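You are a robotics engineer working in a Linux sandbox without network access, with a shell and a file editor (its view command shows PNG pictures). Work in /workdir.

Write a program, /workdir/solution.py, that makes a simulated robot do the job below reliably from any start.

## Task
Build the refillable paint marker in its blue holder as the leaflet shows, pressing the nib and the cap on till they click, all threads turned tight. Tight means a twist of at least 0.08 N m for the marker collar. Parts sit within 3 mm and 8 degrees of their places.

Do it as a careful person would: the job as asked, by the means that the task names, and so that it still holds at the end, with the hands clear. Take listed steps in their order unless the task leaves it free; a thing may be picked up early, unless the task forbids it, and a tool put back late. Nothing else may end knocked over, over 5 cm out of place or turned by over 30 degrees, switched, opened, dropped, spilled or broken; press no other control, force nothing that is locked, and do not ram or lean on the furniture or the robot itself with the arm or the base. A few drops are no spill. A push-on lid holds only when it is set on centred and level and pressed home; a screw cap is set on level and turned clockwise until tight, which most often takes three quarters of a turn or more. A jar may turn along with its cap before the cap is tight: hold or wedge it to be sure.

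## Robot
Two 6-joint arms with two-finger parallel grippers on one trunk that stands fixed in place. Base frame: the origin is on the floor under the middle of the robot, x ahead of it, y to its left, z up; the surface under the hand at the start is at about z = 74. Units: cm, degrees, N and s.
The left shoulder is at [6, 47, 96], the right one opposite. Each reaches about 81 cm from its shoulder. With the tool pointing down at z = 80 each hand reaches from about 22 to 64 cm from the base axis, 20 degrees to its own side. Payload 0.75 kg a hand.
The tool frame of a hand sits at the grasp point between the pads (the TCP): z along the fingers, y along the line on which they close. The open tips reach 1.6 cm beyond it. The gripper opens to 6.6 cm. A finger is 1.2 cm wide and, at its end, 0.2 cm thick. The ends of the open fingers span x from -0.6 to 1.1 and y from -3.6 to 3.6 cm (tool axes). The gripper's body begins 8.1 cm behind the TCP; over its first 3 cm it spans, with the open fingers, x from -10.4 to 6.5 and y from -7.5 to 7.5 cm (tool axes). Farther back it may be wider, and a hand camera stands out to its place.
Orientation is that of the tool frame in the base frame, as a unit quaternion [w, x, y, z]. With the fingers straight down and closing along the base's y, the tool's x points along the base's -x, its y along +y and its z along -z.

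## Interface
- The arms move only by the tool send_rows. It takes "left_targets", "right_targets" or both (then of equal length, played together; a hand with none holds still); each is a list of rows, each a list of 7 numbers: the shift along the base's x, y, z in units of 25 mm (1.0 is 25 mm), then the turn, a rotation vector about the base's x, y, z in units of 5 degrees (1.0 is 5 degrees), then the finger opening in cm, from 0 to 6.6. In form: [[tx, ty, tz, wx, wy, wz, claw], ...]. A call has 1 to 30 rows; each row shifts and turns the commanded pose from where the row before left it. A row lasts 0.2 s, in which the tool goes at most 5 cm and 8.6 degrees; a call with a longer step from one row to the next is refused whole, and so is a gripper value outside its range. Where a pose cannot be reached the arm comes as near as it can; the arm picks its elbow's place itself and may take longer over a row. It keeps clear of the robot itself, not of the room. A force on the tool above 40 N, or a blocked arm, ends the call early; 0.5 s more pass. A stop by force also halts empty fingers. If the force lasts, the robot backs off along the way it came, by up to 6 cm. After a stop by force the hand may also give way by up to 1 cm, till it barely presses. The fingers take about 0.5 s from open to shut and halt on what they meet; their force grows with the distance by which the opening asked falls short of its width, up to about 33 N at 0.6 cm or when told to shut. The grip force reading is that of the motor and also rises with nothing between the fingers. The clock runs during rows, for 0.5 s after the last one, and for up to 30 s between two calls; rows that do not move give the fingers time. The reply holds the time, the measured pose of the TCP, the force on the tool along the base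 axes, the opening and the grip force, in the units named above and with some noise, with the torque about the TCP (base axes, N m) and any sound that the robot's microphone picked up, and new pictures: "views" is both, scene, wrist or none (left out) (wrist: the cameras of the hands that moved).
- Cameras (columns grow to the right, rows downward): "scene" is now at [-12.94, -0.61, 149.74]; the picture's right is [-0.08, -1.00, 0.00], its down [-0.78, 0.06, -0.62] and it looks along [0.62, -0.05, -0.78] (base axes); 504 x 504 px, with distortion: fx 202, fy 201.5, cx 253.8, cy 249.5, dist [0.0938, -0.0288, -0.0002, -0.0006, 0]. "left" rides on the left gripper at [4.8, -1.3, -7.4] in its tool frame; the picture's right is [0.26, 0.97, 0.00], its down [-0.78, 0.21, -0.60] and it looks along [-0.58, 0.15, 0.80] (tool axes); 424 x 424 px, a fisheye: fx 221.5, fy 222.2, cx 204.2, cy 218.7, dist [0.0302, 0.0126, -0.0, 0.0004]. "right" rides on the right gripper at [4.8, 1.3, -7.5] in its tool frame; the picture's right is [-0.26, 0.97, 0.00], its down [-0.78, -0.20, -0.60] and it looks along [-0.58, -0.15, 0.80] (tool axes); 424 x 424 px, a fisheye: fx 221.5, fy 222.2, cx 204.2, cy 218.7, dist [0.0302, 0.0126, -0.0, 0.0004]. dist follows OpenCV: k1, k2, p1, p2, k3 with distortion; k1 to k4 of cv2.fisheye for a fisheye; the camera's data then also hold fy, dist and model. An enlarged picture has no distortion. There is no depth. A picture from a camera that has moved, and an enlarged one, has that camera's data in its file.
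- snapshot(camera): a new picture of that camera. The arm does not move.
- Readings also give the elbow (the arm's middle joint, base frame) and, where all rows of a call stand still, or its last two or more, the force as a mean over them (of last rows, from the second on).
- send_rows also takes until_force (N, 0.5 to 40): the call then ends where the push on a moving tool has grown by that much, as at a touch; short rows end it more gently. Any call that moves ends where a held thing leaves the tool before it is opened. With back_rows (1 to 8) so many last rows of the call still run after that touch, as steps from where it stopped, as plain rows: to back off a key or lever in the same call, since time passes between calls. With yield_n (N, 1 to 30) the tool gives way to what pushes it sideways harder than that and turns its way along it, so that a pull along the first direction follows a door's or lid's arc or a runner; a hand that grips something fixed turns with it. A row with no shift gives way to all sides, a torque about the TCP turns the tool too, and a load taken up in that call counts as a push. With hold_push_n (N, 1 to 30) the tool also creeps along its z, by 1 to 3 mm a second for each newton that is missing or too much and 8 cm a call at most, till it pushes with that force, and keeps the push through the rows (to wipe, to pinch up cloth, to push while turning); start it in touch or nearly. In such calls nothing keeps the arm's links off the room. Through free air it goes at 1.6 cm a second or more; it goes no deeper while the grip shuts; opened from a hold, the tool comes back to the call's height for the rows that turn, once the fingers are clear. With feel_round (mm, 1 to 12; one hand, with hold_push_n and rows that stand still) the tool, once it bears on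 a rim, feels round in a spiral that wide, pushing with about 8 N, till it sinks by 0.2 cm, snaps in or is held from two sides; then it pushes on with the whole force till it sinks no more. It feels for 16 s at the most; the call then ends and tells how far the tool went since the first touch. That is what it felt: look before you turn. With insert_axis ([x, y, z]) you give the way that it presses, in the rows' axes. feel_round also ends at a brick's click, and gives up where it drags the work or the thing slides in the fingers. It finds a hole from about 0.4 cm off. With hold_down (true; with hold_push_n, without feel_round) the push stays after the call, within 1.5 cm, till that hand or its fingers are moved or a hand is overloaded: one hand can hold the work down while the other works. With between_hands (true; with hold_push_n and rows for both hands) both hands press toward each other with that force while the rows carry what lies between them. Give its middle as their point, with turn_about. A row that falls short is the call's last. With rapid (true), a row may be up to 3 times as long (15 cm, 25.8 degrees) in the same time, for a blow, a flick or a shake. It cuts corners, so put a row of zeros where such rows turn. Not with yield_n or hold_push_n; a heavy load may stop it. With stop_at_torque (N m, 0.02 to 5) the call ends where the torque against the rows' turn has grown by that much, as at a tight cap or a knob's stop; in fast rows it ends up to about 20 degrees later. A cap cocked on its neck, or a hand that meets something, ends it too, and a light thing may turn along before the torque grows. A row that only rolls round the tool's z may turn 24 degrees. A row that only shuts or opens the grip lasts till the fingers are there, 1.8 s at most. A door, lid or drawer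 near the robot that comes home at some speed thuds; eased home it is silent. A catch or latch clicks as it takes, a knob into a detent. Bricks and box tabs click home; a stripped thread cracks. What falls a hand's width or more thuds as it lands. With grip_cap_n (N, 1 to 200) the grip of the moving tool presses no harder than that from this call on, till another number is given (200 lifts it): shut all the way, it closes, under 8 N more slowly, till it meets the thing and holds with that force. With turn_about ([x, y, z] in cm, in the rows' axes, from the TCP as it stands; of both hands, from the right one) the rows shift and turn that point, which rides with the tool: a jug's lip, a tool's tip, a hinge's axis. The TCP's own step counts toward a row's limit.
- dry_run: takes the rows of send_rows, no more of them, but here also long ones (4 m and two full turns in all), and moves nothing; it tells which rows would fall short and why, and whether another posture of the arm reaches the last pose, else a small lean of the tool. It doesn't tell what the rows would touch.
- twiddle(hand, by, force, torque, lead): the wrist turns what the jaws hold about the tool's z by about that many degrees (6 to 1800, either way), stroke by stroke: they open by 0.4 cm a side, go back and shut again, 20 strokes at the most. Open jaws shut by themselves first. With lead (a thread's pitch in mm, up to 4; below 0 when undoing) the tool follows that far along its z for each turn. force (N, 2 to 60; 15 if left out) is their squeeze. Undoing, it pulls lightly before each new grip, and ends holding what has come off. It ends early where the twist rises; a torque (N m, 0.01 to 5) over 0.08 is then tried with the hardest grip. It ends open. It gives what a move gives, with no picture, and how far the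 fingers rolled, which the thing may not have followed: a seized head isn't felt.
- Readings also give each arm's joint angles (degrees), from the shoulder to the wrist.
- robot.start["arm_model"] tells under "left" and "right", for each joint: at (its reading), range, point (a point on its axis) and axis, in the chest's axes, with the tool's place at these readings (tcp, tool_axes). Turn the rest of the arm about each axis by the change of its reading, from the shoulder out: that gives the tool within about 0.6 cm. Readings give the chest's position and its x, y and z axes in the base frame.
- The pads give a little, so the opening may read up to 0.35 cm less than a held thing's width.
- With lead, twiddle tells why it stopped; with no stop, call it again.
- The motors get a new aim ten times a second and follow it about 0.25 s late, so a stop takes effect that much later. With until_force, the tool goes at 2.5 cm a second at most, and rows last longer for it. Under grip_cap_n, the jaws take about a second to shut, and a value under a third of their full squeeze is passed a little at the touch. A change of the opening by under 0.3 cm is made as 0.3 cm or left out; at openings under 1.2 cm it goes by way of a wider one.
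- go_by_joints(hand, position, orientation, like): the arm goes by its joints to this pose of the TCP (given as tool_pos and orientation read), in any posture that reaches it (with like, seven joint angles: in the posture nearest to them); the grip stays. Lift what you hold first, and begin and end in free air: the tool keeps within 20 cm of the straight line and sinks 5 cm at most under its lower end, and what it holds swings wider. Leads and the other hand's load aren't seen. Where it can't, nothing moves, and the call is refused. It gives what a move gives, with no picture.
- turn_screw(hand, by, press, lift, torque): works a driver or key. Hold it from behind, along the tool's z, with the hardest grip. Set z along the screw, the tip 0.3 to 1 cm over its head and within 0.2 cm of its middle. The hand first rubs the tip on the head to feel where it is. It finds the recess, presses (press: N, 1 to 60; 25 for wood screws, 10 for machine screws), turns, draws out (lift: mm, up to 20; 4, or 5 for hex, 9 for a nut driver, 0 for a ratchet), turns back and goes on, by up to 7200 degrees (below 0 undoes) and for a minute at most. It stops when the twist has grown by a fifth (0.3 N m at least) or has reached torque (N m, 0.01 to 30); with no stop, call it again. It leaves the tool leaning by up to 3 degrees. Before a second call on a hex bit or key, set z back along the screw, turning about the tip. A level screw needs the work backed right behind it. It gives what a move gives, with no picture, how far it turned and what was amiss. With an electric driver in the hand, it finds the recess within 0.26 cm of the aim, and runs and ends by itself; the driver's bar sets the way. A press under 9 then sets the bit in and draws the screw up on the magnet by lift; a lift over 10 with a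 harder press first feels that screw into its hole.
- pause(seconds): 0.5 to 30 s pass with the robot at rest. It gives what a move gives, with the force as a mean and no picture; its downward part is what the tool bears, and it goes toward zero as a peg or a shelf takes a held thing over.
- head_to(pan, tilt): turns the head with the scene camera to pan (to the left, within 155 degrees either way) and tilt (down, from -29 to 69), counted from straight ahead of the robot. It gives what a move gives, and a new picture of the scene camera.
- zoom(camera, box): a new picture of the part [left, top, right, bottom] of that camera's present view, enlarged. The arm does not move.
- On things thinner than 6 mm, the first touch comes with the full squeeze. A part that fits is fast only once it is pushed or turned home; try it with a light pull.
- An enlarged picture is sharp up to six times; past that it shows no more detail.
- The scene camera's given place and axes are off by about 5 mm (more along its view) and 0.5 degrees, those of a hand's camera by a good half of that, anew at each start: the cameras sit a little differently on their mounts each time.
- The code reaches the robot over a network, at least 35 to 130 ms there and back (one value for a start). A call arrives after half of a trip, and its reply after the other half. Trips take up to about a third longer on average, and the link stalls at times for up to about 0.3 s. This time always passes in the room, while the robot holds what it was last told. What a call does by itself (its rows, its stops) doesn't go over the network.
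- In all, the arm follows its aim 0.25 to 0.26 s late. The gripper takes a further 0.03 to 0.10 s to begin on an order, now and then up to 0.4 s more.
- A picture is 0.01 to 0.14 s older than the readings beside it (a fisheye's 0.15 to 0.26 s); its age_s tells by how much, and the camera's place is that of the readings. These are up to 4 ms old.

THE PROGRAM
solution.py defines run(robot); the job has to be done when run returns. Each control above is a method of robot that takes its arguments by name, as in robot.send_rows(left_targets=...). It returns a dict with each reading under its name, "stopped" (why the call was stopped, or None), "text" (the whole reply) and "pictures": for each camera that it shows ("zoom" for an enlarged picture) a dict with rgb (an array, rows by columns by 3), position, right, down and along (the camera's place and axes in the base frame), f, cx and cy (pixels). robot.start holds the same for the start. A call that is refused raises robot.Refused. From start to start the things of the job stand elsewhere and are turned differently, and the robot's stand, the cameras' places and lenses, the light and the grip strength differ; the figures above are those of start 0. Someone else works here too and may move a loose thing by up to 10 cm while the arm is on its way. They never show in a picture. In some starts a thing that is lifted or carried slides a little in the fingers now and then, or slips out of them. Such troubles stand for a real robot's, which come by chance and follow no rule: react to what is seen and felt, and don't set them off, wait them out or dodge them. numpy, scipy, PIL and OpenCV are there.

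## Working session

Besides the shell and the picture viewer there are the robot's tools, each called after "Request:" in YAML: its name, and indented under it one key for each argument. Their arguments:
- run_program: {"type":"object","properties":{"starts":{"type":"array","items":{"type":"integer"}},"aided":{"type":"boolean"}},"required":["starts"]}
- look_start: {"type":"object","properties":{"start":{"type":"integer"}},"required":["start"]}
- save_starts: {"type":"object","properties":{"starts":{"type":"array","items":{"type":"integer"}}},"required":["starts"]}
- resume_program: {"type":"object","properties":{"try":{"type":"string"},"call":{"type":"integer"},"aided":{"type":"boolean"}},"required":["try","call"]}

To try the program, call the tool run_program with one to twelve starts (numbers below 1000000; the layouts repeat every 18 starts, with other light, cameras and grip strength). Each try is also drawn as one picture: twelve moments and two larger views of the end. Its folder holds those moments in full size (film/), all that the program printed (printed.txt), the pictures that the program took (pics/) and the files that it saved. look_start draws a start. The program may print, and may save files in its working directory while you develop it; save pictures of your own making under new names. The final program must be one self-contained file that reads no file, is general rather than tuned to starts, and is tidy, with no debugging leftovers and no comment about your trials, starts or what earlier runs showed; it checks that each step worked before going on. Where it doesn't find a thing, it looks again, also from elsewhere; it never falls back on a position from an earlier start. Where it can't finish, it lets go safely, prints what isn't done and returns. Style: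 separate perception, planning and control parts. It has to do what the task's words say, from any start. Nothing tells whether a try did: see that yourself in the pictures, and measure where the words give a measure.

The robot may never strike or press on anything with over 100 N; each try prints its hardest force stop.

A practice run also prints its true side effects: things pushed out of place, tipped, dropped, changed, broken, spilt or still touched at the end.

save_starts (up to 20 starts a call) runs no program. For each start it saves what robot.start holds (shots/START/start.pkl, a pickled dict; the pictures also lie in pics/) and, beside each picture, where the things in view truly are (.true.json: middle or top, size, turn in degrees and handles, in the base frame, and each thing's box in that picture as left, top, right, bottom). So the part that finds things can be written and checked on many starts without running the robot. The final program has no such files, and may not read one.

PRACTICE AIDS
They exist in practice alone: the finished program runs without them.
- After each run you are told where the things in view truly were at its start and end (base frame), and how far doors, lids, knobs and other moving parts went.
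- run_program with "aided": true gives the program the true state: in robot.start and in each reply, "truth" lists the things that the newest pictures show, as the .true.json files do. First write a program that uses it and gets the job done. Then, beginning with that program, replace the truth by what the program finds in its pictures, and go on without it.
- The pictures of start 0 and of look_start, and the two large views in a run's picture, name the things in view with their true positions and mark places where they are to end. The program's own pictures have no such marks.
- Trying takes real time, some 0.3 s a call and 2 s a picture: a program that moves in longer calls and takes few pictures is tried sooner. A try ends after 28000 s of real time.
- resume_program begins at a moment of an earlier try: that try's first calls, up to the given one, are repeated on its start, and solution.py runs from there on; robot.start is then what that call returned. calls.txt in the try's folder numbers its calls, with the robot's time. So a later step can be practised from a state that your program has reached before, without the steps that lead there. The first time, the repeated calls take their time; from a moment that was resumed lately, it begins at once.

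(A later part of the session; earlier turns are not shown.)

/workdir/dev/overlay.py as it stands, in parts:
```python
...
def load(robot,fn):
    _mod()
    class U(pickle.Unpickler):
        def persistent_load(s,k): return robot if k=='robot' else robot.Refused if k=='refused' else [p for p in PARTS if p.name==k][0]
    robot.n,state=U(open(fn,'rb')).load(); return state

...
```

Request:
run_program:
  starts: [120,121,122,123,124,125,1000,20002,300003,444448,555557,987654]
  aided: false

```text
start 120: the program ran to its end; ended at 574 s after 373 calls; force stops 0; side effects: none; picture: runs/036_start120/film.png
truly, at the start (base frame, cm): marker barrel middle [35.8, 27.6, 80.1], turned -163.0 degrees; mixing ball middle [37.5, 21.5, 76.8], turned 90.0 degrees; marker valve middle [58.4, 24.3, 76.0], turned 124.0 degrees; foam ring middle [55.7, -13.1, 75.6], turned 173.0 degrees; marker collar middle [43.8, -1.8, 77.4], turned 18.0 degrees; felt nib middle [56.9, 19.0, 76.8], turned -162.0 degrees; broad marker cap middle [35.1, -16.5, 76.8], turned -77.0 degrees; marker parts board middle [44.5, 7.5, 75.8], turned -90.0 degrees; marker holder middle [49.5, 7.5, 77.1], turned -90.0 degrees
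truly, at the end (base frame, cm): marker barrel middle [49.5, 7.5, 81.7], turned -152.0 degrees; marker collar middle [49.5, 7.5, 87.6], turned 30.0 degrees; broad marker cap middle [49.5, 7.5, 89.7], turned -71.0 degrees

start 121: the program ran to its end; ended at 610 s after 377 calls; force stops 0; side effects: none; picture: runs/036_start121/film.png
truly, at the start (base frame, cm): marker barrel middle [29.6, 22.8, 80.1], turned -110.0 degrees; mixing ball middle [27.5, 16.5, 76.8], turned 90.0 degrees; marker valve middle [27.7, 11.7, 77.2], turned -103.0 degrees; foam ring middle [35.9, -7.3, 75.6], turned 100.0 degrees; marker collar middle [43.8, -14.2, 77.4], turned 50.0 degrees; felt nib middle [35.1, 13.2, 76.8], turned -91.0 degrees; broad marker cap middle [44.8, -23.4, 75.5], turned -3.0 degrees; marker holder middle [39.5, 2.5, 77.1], turned -90.0 degrees; marker parts board middle [34.5, 2.5, 75.8], turned -90.0 degrees; marker leaflet middle [64.1, 14.0, 87.3], turned -101.0 degrees
truly, at the end (base frame, cm): marker barrel middle [39.5, 2.5, 81.7], turned -91.0 degrees; marker collar middle [39.5, 2.5, 87.6], turned 98.0 degrees; felt nib middle [39.5, 2.5, 90.2], turned -76.0 degrees; broad marker cap middle [39.5, 2.5, 89.7], turned 133.0 degrees; small green gouache pot middle [35.0, 75.2, 76.0], turned -81.0 degrees; small lemon gouache pot middle [41.6, 75.2, 76.0], turned -90.0 degrees

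start 122: the program ran to its end; ended at 568 s after 356 calls; force stops 0; side effects: none; picture: runs/036_start122/film.png
truly, at the start (base frame, cm): marker barrel middle [30.8, 38.3, 75.4], turned -86.0 degrees; mixing ball middle [27.5, 21.5, 76.8], turned 90.0 degrees; marker valve middle [47.3, 22.4, 77.2], turned -100.0 degrees; foam ring middle [29.3, 10.9, 75.6], turned -123.0 degrees; marker collar middle [26.8, -11.4, 77.4], turned 2.0 degrees; felt nib middle [48.7, -7.9, 75.6], turned -76.0 degrees; broad marker cap middle [28.6, 6.4, 78.0], turned -134.0 degrees; marker holder middle [39.5, 7.5, 77.1], turned -90.0 degrees; marker parts board middle [34.5, 7.5, 75.8], turned -90.0 degrees; marker leaflet middle [61.6, 5.2, 87.3], turned -90.0 degrees
truly, at the end (base frame, cm): marker barrel middle [39.5, 7.6, 81.7], turned 30.0 degrees; marker collar middle [39.5, 7.6, 87.6], turned 92.0 degrees; broad marker cap middle [39.5, 7.6, 89.7], turned -156.0 degrees

start 123: the program ran to its end; ended at 534 s after 341 calls; force stops 0; side effects: none; picture: runs/036_start123/film.png
truly, at the start (base frame, cm): marker barrel middle [48.7, 32.4, 80.1], turned 132.0 degrees; mixing ball middle [32.5, 26.5, 76.8], turned 90.0 degrees; marker valve middle [55.4, 23.8, 75.0], turned 98.0 degrees; foam ring middle [40.2, 2.0, 75.6], turned 44.0 degrees; marker collar middle [37.3, -2.1, 77.4], turned -157.0 degrees; felt nib middle [29.8, 20.7, 76.8], turned -172.0 degrees; broad marker cap middle [30.3, 15.0, 78.0], turned -33.0 degrees; marker parts board middle [39.5, 12.5, 75.8], turned -90.0 degrees; marker holder middle [44.5, 12.5, 77.1], turned -90.0 degrees; marker leaflet middle [73.3, 15.1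, 87.3], turned -100.0 degrees
truly, at the end (base frame, cm): marker barrel middle [44.5, 12.5, 81.7], turned 89.0 degrees; marker collar middle [44.5, 12.5, 87.6], turned -138.0 degrees; broad marker cap middle [44.5, 12.5, 89.7], turned -23.0 degrees

start 124: the program ran to its end; ended at 579 s after 353 calls; force stops 0; side effects: none; picture: runs/036_start124/film.png
truly, at the start (base frame, cm): marker barrel middle [31.8, 2.0, 80.1], turned -95.0 degrees; mixing ball middle [32.5, 21.5, 76.8], turned 90.0 degrees; marker valve middle [29.2, 25.2, 77.2], turned 143.0 degrees; foam ring middle [46.0, -2.6, 75.6], turned -44.0 degrees; marker collar middle [36.6, 20.4, 77.4], turned -51.0 degrees; felt nib middle [52.1, 5.2, 76.8], turned -112.0 degrees; broad marker cap middle [47.2, -17.8, 75.5], turned -180.0 degrees; marker parts board middle [39.5, 7.5, 75.8], turned -90.0 degrees; marker holder middle [44.5, 7.5, 77.1], turned -90.0 degrees
truly, at the end (base frame, cm): marker barrel middle [44.5, 7.5, 81.7], turned -91.0 degrees; marker collar middle [44.5, 7.5, 87.6], turned -51.0 degrees; broad marker cap middle [44.5, 7.5, 89.7], turned 4.0 degrees

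start 125: the program ran to its end; ended at 588 s after 361 calls; force stops 0; side effects: none; picture: runs/036_start125/film.png
truly, at the start (base frame, cm): marker barrel middle [51.9, 23.5, 80.1], turned -156.0 degrees; mixing ball middle [32.5, 16.5, 76.8], turned 90.0 degrees; marker valve middle [40.1, 26.1, 76.0], turned -82.0 degrees; foam ring middle [46.6, -12.2, 75.6], turned 95.0 degrees; marker collar middle [36.3, -2.6, 77.4], turned -178.0 degrees; felt nib middle [47.7, -6.7, 76.8], turned 82.0 degrees; broad marker cap middle [30.6, -13.9, 78.0], turned 14.0 degrees; marker parts board middle [39.5, 2.5, 75.8], turned -90.0 degrees; marker holder middle [44.5, 2.5, 77.1], turned -90.0 degrees
truly, at the end (base frame, cm): marker barrel middle [44.3, 2.6, 81.7], turned -156.0 degrees; marker collar middle [44.3, 2.6, 87.6], turned 167.0 degrees; broad marker cap middle [44.3, 2.6, 89.7], turned 33.0 degrees

start 1000: the program ran to its end; ended at 527 s after 347 calls; force stops 0; side effects: none; picture: runs/036_start1000/film.png
truly, at the start (base frame, cm): marker barrel middle [35.9, -1.2, 80.1], turned 1.0 degrees; mixing ball middle [32.5, 21.5, 76.8], turned 90.0 degrees; marker valve middle [52.4, 8.7, 77.2], turned 151.0 degrees; foam ring middle [29.8, -3.0, 75.6], turned 101.0 degrees; marker collar middle [50.5, 24.3, 77.4], turned 120.0 degrees; felt nib middle [32.5, 2.2, 76.8], turned 59.0 degrees; broad marker cap middle [35.3, 12.7, 78.0], turned -53.0 degrees; marker parts board middle [39.5, 7.5, 75.8], turned -90.0 degrees; marker holder middle [44.5, 7.5, 77.1], turned -90.0 degrees
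truly, at the end (base frame, cm): marker barrel middle [44.5, 7.5, 81.7], turned 27.0 degrees; marker collar middle [44.5, 7.5, 87.6], turned 97.0 degrees; broad marker cap middle [44.5, 7.5, 89.7], turned -45.0 degrees

start 20002: the program ran to its end; ended at 650 s after 402 calls; force stops 0; side effects: none; picture: runs/036_start20002/film.png
truly, at the start (base frame, cm): marker barrel middle [56.4, -7.3, 80.1], turned 127.0 degrees; mixing ball middle [37.5, 16.5, 76.8], turned 90.0 degrees; marker valve middle [37.8, 5.2, 77.2], turned 54.0 degrees; foam ring middle [50.3, -13.5, 75.6], turned -24.0 degrees; marker collar middle [47.2, -23.4, 75.3], turned -5.0 degrees; felt nib middle [36.6, -9.2, 76.8], turned 97.0 degrees; broad marker cap middle [35.3, 11.4, 78.0], turned -8.0 degrees; marker parts board middle [44.5, 2.5, 75.8], turned -90.0 degrees; marker holder middle [49.5, 2.5, 77.1], turned -90.0 degrees
truly, at the end (base frame, cm): marker barrel middle [49.5, 2.5, 81.7], turned 149.0 degrees; marker collar middle [49.5, 2.5, 87.6], turned -135.0 degrees; broad marker cap middle [49.5, 2.5, 89.7], turned -60.0 degrees

start 300003: the program ran to its end; ended at 580 s after 386 calls; force stops 0; side effects: none; picture: runs/036_start300003/film.png
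truly, at the start (base frame, cm): marker barrel middle [48.7, 32.4, 80.1], turned 132.0 degrees; mixing ball middle [32.5, 26.5, 76.8], turned 90.0 degrees; marker valve middle [55.4, 23.8, 75.0], turned 98.0 degrees; foam ring middle [40.2, 2.0, 75.6], turned 44.0 degrees; marker collar middle [37.3, -2.1, 77.4], turned -157.0 degrees; felt nib middle [29.8, 20.7, 76.8], turned -172.0 degrees; broad marker cap middle [30.3, 15.0, 78.0], turned -33.0 degrees; marker parts board middle [39.5, 12.5, 75.8], turned -90.0 degrees; marker holder middle [44.5, 12.5, 77.1], turned -90.0 degrees; marker leaflet middle [73.3, 15.1, 87.3], turned -100.0 degrees
truly, at the end (base frame, cm): marker barrel middle [44.5, 12.5, 81.7], turned 90.0 degrees; marker collar middle [44.5, 12.5, 87.6], turned -137.0 degrees; broad marker cap middle [44.5, 12.5, 89.7], turned -23.0 degrees

start 444448: the program ran to its end; ended at 569 s after 371 calls; force stops 0; side effects: none; picture: runs/036_start444448/film.png
truly, at the start (base frame, cm): marker barrel middle [35.9, -1.2, 80.1], turned 1.0 degrees; mixing ball middle [32.5, 21.5, 76.8], turned 90.0 degrees; marker valve middle [52.4, 8.7, 77.2], turned 151.0 degrees; foam ring middle [29.8, -3.0, 75.6], turned 101.0 degrees; marker collar middle [50.5, 24.3, 77.4], turned 120.0 degrees; felt nib middle [32.5, 2.2, 76.8], turned 59.0 degrees; broad marker cap middle [35.3, 12.7, 78.0], turned -53.0 degrees; marker parts board middle [39.5, 7.5, 75.8], turned -90.0 degrees; marker holder middle [44.5, 7.5, 77.1], turned -90.0 degrees; marker leaflet middle [72.7, 7.7, 87.3], turned -103.0 degrees
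truly, at the end (base frame, cm): marker barrel middle [44.5, 7.5, 81.7], turned 28.0 degrees; marker collar middle [44.5, 7.5, 87.6], turned 108.0 degrees; broad marker cap middle [44.5, 7.5, 89.7], turned -23.0 degrees

start 555557: the program ran to its end; ended at 550 s after 353 calls; force stops 0; side effects: none; picture: runs/036_start555557/film.png
truly, at the start (base frame, cm): marker barrel middle [32.1, 19.9, 80.1], turned -126.0 degrees; mixing ball middle [32.5, 31.5, 76.8], turned 90.0 degrees; marker valve middle [45.0, 5.6, 77.2], turned 86.0 degrees; foam ring middle [38.7, 5.4, 75.6], turned 78.0 degrees; marker collar middle [35.9, 13.4, 77.4], turned 147.0 degrees; felt nib middle [35.8, 0.3, 76.8], turned 100.0 degrees; broad marker cap middle [50.0, 7.3, 78.0], turned 128.0 degrees; marker parts board middle [39.5, 17.5, 75.8], turned -90.0 degrees; marker holder middle [44.5, 17.5, 77.1], turned -90.0 degrees; marker leaflet middle [67.2, 21.5, 87.3], turned -81.0 degrees
truly, at the end (base frame, cm): marker barrel middle [44.5, 17.5, 81.7], turned -91.0 degrees; marker collar middle [44.5, 17.5, 87.6], turned 125.0 degrees; broad marker cap middle [44.5, 17.5, 89.7], turned 118.0 degrees; marker parts board middle [39.5, 17.5, 75.8], turned -90.0 degrees; marker holder middle [44.5, 17.5, 77.1], turned -90.0 degrees

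start 987654: the program ran to its end; ended at 609 s after 382 calls; force stops 0; side effects: none; picture: runs/036_start987654/film.png
truly, at the start (base frame, cm): marker barrel middle [35.8, 27.6, 80.1], turned -163.0 degrees; mixing ball middle [37.5, 21.5, 76.8], turned 90.0 degrees; marker valve middle [58.4, 24.3, 76.0], turned 124.0 degrees; foam ring middle [55.7, -13.1, 75.6], turned 173.0 degrees; marker collar middle [43.8, -1.8, 77.4], turned 18.0 degrees; broad marker cap middle [35.1, -16.5, 76.8], turned -77.0 degrees; marker parts board middle [44.5, 7.5, 75.8], turned -90.0 degrees; marker holder middle [49.5, 7.5, 77.1], turned -90.0 degrees; marker leaflet middle [77.8, 19.5, 87.3], turned -101.0 degrees
truly, at the end (base frame, cm): marker barrel middle [49.6, 7.3, 81.7], turned -148.0 degrees; marker collar middle [49.6, 7.3, 87.6], turned 31.0 degrees; broad marker cap middle [49.6, 7.3, 89.7], turned -73.0 degrees
```

```bash
cd /workdir && cmp solution.py tmp/solution_035.py && echo same; cat runs/036*/printed.txt | wc -c; python3 - <<'E'
import glob,json,cv2,numpy as np
rows=[];A=[];B=[]
for d in sorted(glob.glob('/workdir/runs/03[56]_start*'),key=lambda d:(d.split('/')[-1][:3],int(d.split('start')[1]))):
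    P=[(f,json.load(open(f))) for f in sorted(glob.glob(d+'/pics/*_zoom.json'))]
    sc=[i for i,(f,j) in enumerate(P) if j['position'][2]>130]
    first=sc[::3]
    # hand zooms between surveys
    seg=np.diff(first+[len(P)])-3
    print(d.split('/')[-1],'surveys',len(first),'hand zooms per round',seg.tolist())
    if '/036' in d:
        def im(i):
            x=cv2.resize(cv2.imread(P[i][0].replace('.json','.png')),(260,260),interpolation=cv2.INTER_AREA); cv2.putText(x,d.split('start')[1],(3,14),0,.5,(0,255,0),1); return x
        A.append(np.hstack([im(first[2]-1),im(first[4]-1),im(first[-1]-1),im(first[-1]),im(len(P)-1)]))
cv2.imwrite('/workdir/tmp/m.png',np.vstack(A[:6])); cv2.imwrite('/workdir/tmp/m2.png',np.vstack(A[6:]))
E
```

```text
same
0
035_start108 surveys 7 hand zooms per round [6, 4, 5, 5, 17, 7, 7]
035_start109 surveys 7 hand zooms per round [6, 4, 5, 5, 22, 8, 8]
035_start110 surveys 7 hand zooms per round [6, 4, 5, 5, 23, 7, 10]
035_start111 surveys 7 hand zooms per round [6, 4, 6, 5, 19, 7, 7]
035_start112 surveys 7 hand zooms per round [6, 4, 7, 7, 21, 8, 8]
035_start113 surveys 7 hand zooms per round [6, 4, 5, 5, 17, 7, 7]
035_start114 surveys 7 hand zooms per round [6, 4, 5, 8, 17, 7, 9]
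035_start115 surveys 7 hand zooms per round [6, 4, 5, 7, 17, 7, 7]
035_start116 surveys 8 hand zooms per round [6, 4, 2, 6, 5, 20, 7, 7]
035_start117 surveys 7 hand zooms per round [8, 4, 5, 5, 20, 7, 10]
035_start118 surveys 7 hand zooms per round [8, 4, 5, 5, 18, 7, 7]
035_start119 surveys 7 hand zooms per round [9, 4, 6, 5, 17, 7, 7]
036_start120 surveys 7 hand zooms per round [8, 4, 5, 5, 20, 7, 7]
036_start121 surveys 7 hand zooms per round [8, 5, 5, 5, 17, 7, 8]
036_start122 surveys 7 hand zooms per round [7, 4, 5, 5, 18, 7, 7]
036_start123 surveys 7 hand zooms per round [6, 4, 8, 5, 17, 7, 7]
036_start124 surveys 7 hand zooms per round [6, 4, 5, 6, 17, 7, 8]
036_start125 surveys 7 hand zooms per round [6, 4, 6, 5, 18, 7, 7]
036_start1000 surveys 7 hand zooms per round [6, 4, 5, 6, 17, 7, 8]
036_start20002 surveys 7 hand zooms per round [6, 4, 7, 5, 20, 7, 7]
036_start300003 surveys 7 hand zooms per round [6, 4, 8, 5, 19, 7, 7]
036_start444448 surveys 7 hand zooms per round [8, 4, 6, 5, 19, 7, 7]
036_start555557 surveys 7 hand zooms per round [6, 4, 5, 5, 18, 7, 7]
036_start987654 surveys 7 hand zooms per round [6, 4, 5, 5, 21, 7, 7]
```

View /workdir/tmp/m.png

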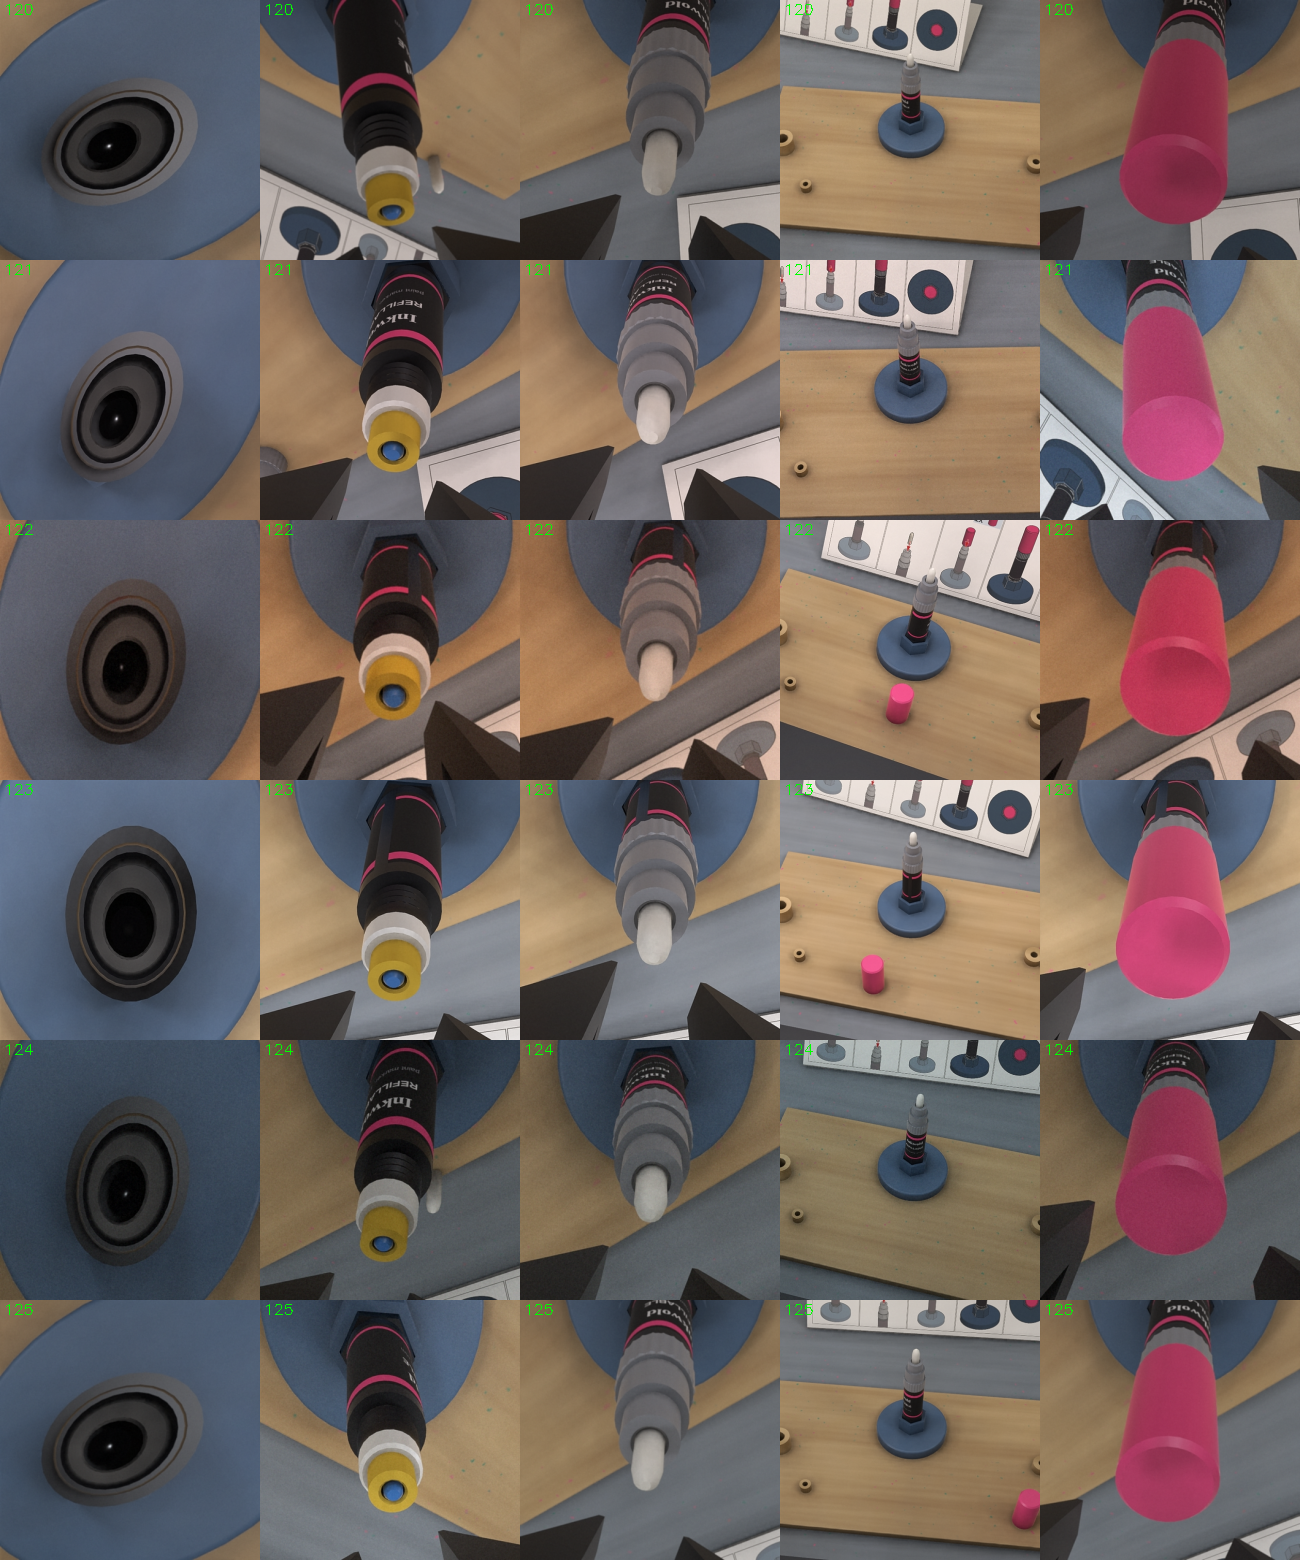

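View /workdir/tmp/m2.png

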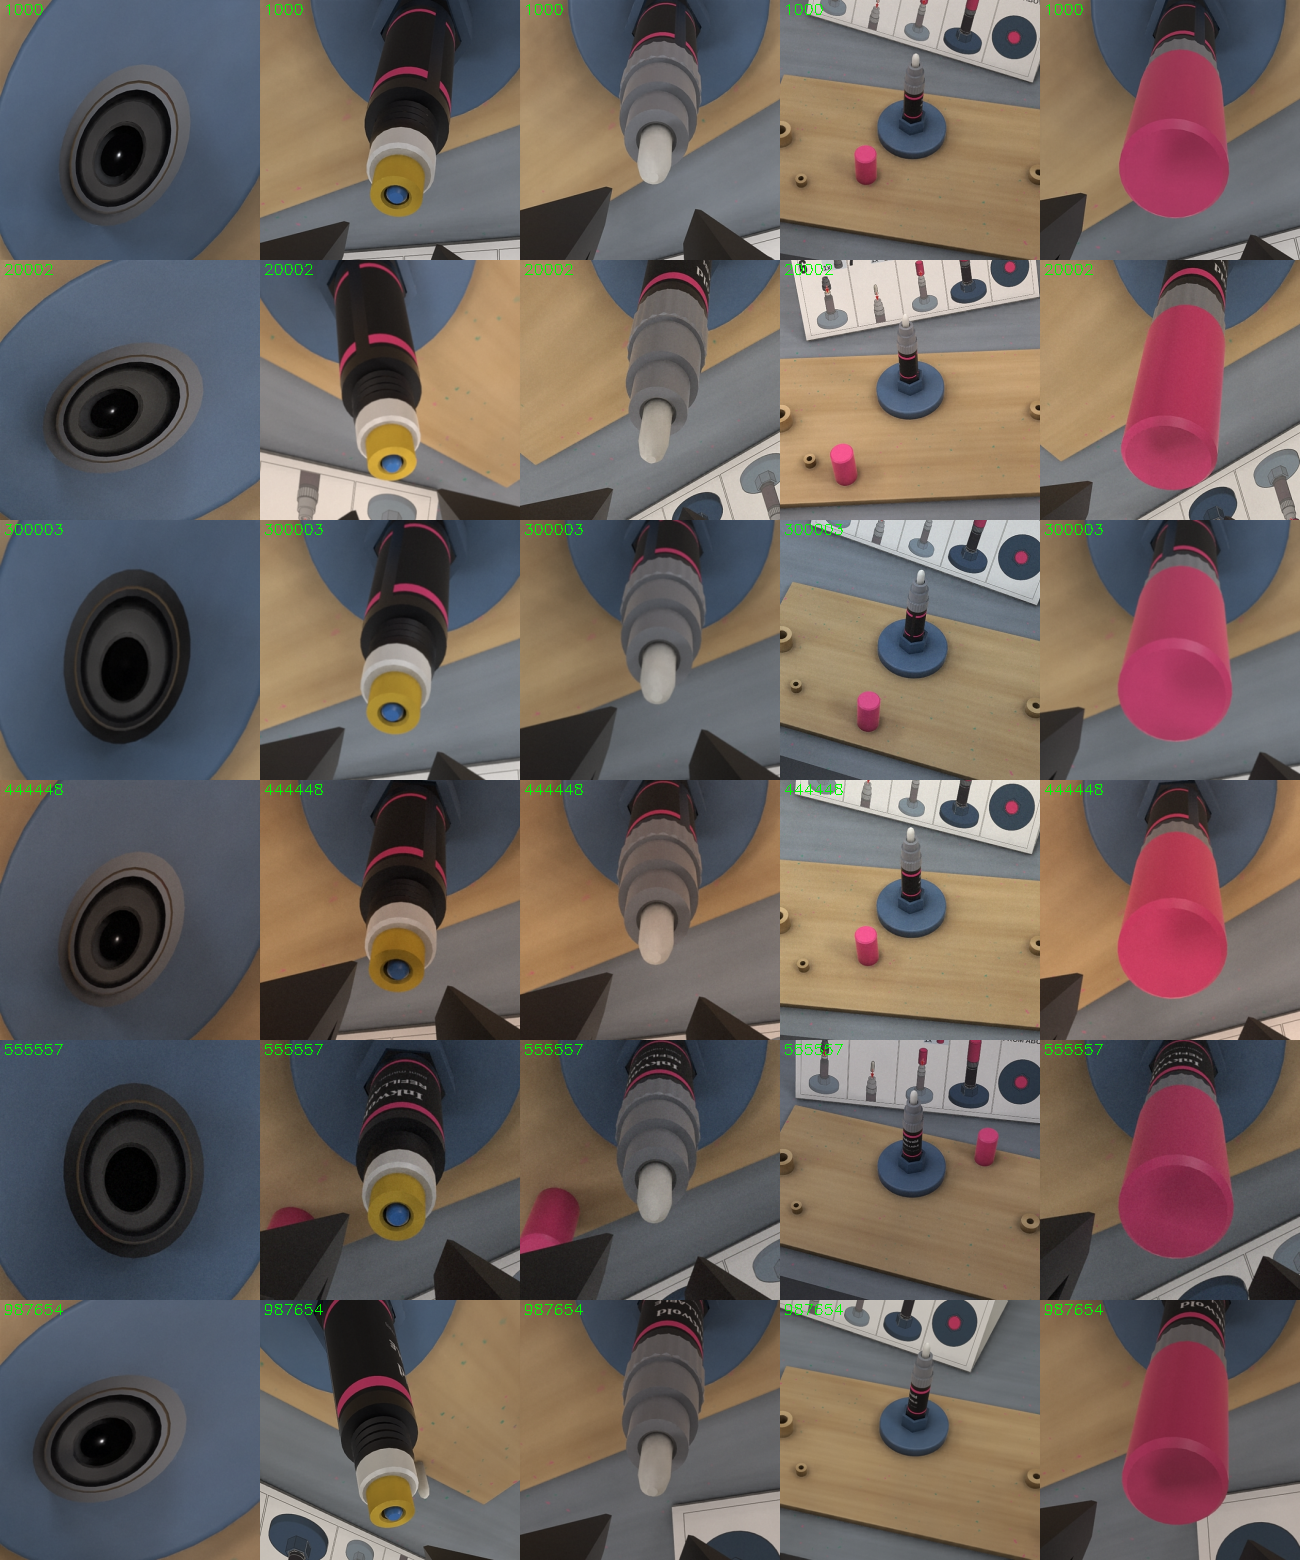

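```bash
cd /workdir && python3 - <<'E'
import glob,json,cv2,numpy as np
d='/workdir/runs/035_start116'
P=[(f,json.load(open(f))) for f in sorted(glob.glob(d+'/pics/*_zoom.json'))]
sc=[i for i,(f,j) in enumerate(P) if j['position'][2]>130]; first=sc[::3]
idx=[first[2],first[2]+3,first[2]+4,first[3],first[3]+3,first[3]+4]
print([P[i][0].split('/')[-1] for i in idx])
I=[cv2.resize(cv2.imread(P[i][0].replace('.json','.png')),(450,450)) for i in idx]
cv2.imwrite('/workdir/tmp/m.png',np.vstack([np.hstack(I[:3]),np.hstack(I[3:])]))
E
sed -n 76,100p runs/035_start116/calls.txt | tr '\n' ';'; echo; sed -n '/^class Bench/,$p' solution.py | sed -n '185,260p'; grep -n "#" solution.py | grep -v "====" | cut -c1-140; grep -n "open(\|import \|print(" solution.py
```

```text
['091_zoom.json', '097_zoom.json', '099_zoom.json', '103_zoom.json', '109_zoom.json', '112_zoom.json']
76 114.7 s zoom;77 114.8 s zoom;78 124.0 s send_rows;79 124.1 s snapshot;80 124.3 s zoom;81 130.1 s send_rows;82 130.1 s zoom;83 131.4 s send_rows;84 135.3 s send_rows;85 135.3 s zoom;86 135.4 s zoom;87 135.5 s zoom;88 148.0 s send_rows;89 148.1 s snapshot;90 148.4 s zoom;91 155.4 s send_rows;92 155.5 s snapshot;93 155.7 s zoom;94 157.6 s send_rows;95 158.8 s send_rows;96 158.9 s zoom;97 160.5 s send_rows;98 161.4 s send_rows;99 164.0 s send_rows;100 170.2 s send_rows;
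        for part in PARTS[len(self.done):]:
            for attempt in range(self.ROUNDS):
                try:
                    self.add(part)
                    break
                except self.troubles:
                    self.free_hands()
                    if attempt == self.ROUNDS - 1:
                        raise
            self.done.append(part)

    def add(self, part):
        """Gets a part onto the marker and makes it fast. One that is nowhere on the table may be there already."""
        self.survey()
        scene = self.scene
        if part is BARREL or part not in scene.loose:
            self.search_closely()
        arm = self.fetch(part)
        if arm:
            self.insert(arm, part)
        else:
            arm = self.view_from_above(apply(scene.holder, UP * scene.top))
            scene.fitted.setdefault(part, part.rest)
        if part is BALL:
            self.check_ball(arm)
        else:
            self.check_fitted(arm, part)
            if part is COLLAR:
                self.screw(part)
            elif part in (NIB, CAP) or scene.fitted[part] > part.seat + 0.2:
                self.press(part)
        scene.fitted[part] = part.seat

    def free_hands(self):
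        """Puts down what is held, opens the fingers and parks the arms."""
        for arm in self.arms.values():
            for _ in range(3):
                with suppress(*self.troubles):
                    if arm.holding:
                        self.set_down(arm)
                    arm.load = None
                    if not arm.parked:
                        arm.grip(max(arm.opening, arm.width + 0.9))
                    self.park(arm)
                    break

    # ---- getting a part into the hand

    def fetch(self, part):
        """Gives an arm that holds the part in a way that suits the marker, or None if it isn't on the table."""
        for _ in range(7):
            if part not in self.scene.loose:
                return None
            leg = plan_leg(self.scene, self.linkages, part, self.surcharges)
            if leg is None:
                del self.scene.loose[part]
                raise Setback(f'the {part.name} is out of reach')
            arm = self.use(leg.side)
            tool = self.approach(arm, part, leg.tool)
            if tool is not None:
                self.close_on(arm, part, tool, part.squeeze)
                pose = self.scene.loose.pop(part)
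                arm.load, arm.hold = part, centred(part, inverse(arm.pose) @ pose)
                if leg.goal is None:
                    return arm
                self.set_down(arm, leg.goal)
        raise Setback(f'the {part.name} could not be taken')

    def approach(self, arm, part, tool):
        """Looks closely at a loose part from above the planned grasp. Gives that grasp corrected, if it still suits."""
        scene, pose = self.scene, self.scene.loose[part]
        above, opening = overlap(part, pose, tool) + 3, opening_for(part) + 1.2
        above += max(1.2 - HeightMap(scene).headroom(shifted(tool, UP * above), opening), 0)
        self.go(arm, shifted(tool, UP * above), opening)
        wide, _ = self.locate(arm)
        view = arm.look_at(apply(pose, part.hull), 1.0)
17:# Geometry
127:# Models: shapes of the things and of the robot
357:# The holder's frame has its origin on the board, x away from the robot and z up.
368:# The leaflet's frame has its origin in the middle of its lower edge, y along that edge and z up the sheet.
521:# Perception: fitting shapes to pictures
750:# Perception: finding the things on the table
833:# Brightness, red over green and blue over green, as logarithms and against the board's wood, with their spreads.
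1011:# Perception: close looks with a hand's camera
1133:# Planning
1183:# The gripper's rail, the bracket on one side of it, the camera on the other, and the wrist.
1412:# Control
1652:# The job
1889:    # ---- getting a part into the hand
1978:    # ---- setting a part into the marker
2056:    # ---- making a part fast
6:from contextlib import suppress
7:from dataclasses import dataclass, field
8:from functools import cache
10:import cv2
11:import numpy as np
12:from scipy.optimize import least_squares
13:from scipy.spatial import ConvexHull
14:from scipy.spatial.transform import Rotation
2121:        print(f"Not done: {', '.join(part.name for part in PARTS if part not in job.done)} ({trouble}).")
```

View /workdir/tmp/m.png

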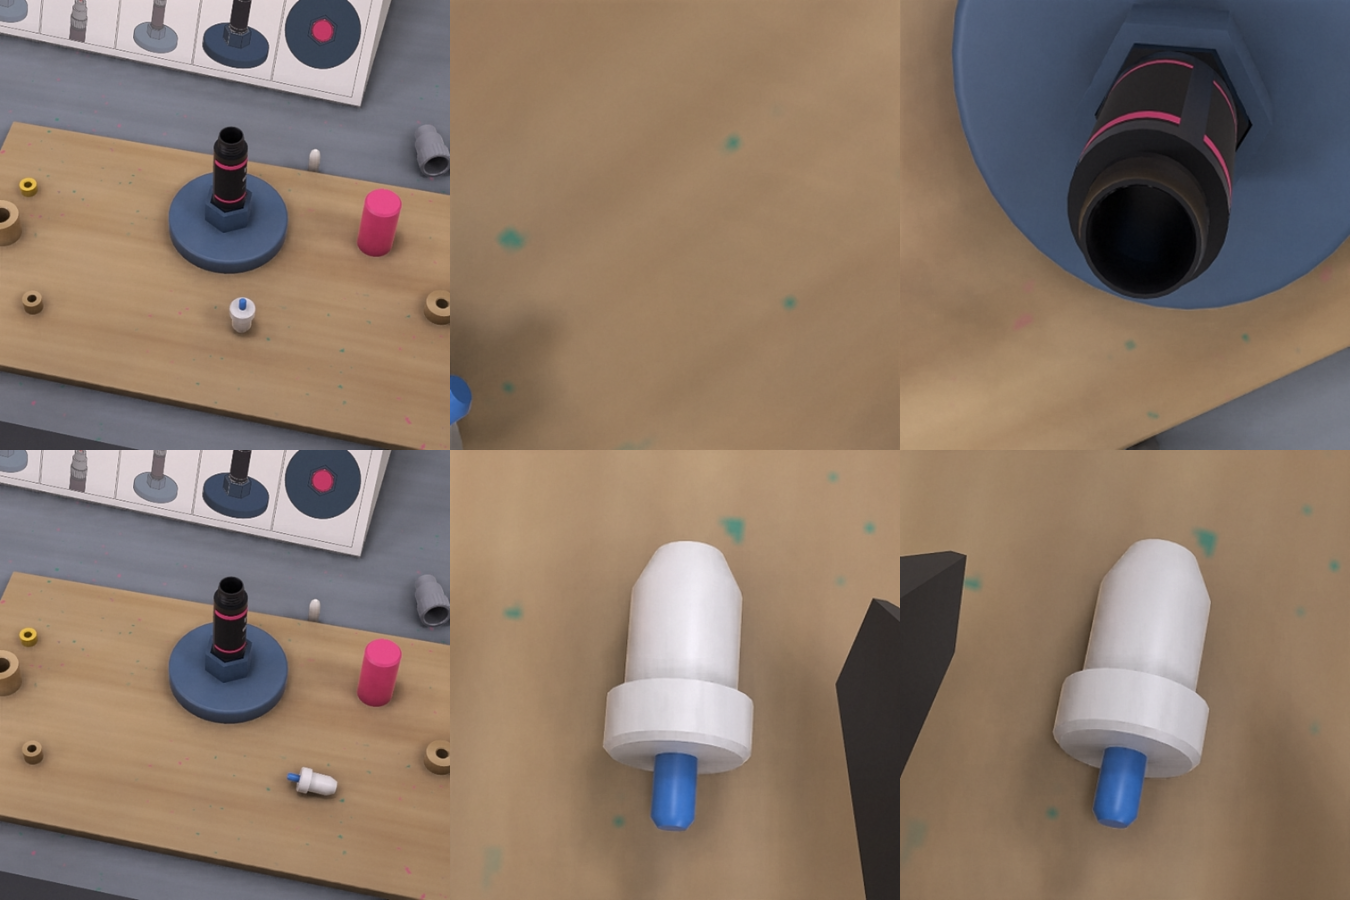

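```bash
cd /workdir && cmp solution.py tmp/solution_035.py && echo identical && python3 -c "import ast;ast.parse(open('solution.py').read());print('parses')" && wc -l solution.py && grep -nE "open\(|truth|pickle|imwrite|\.save\(" solution.py | head
```

```text
identical
parses
2122 solution.py
```

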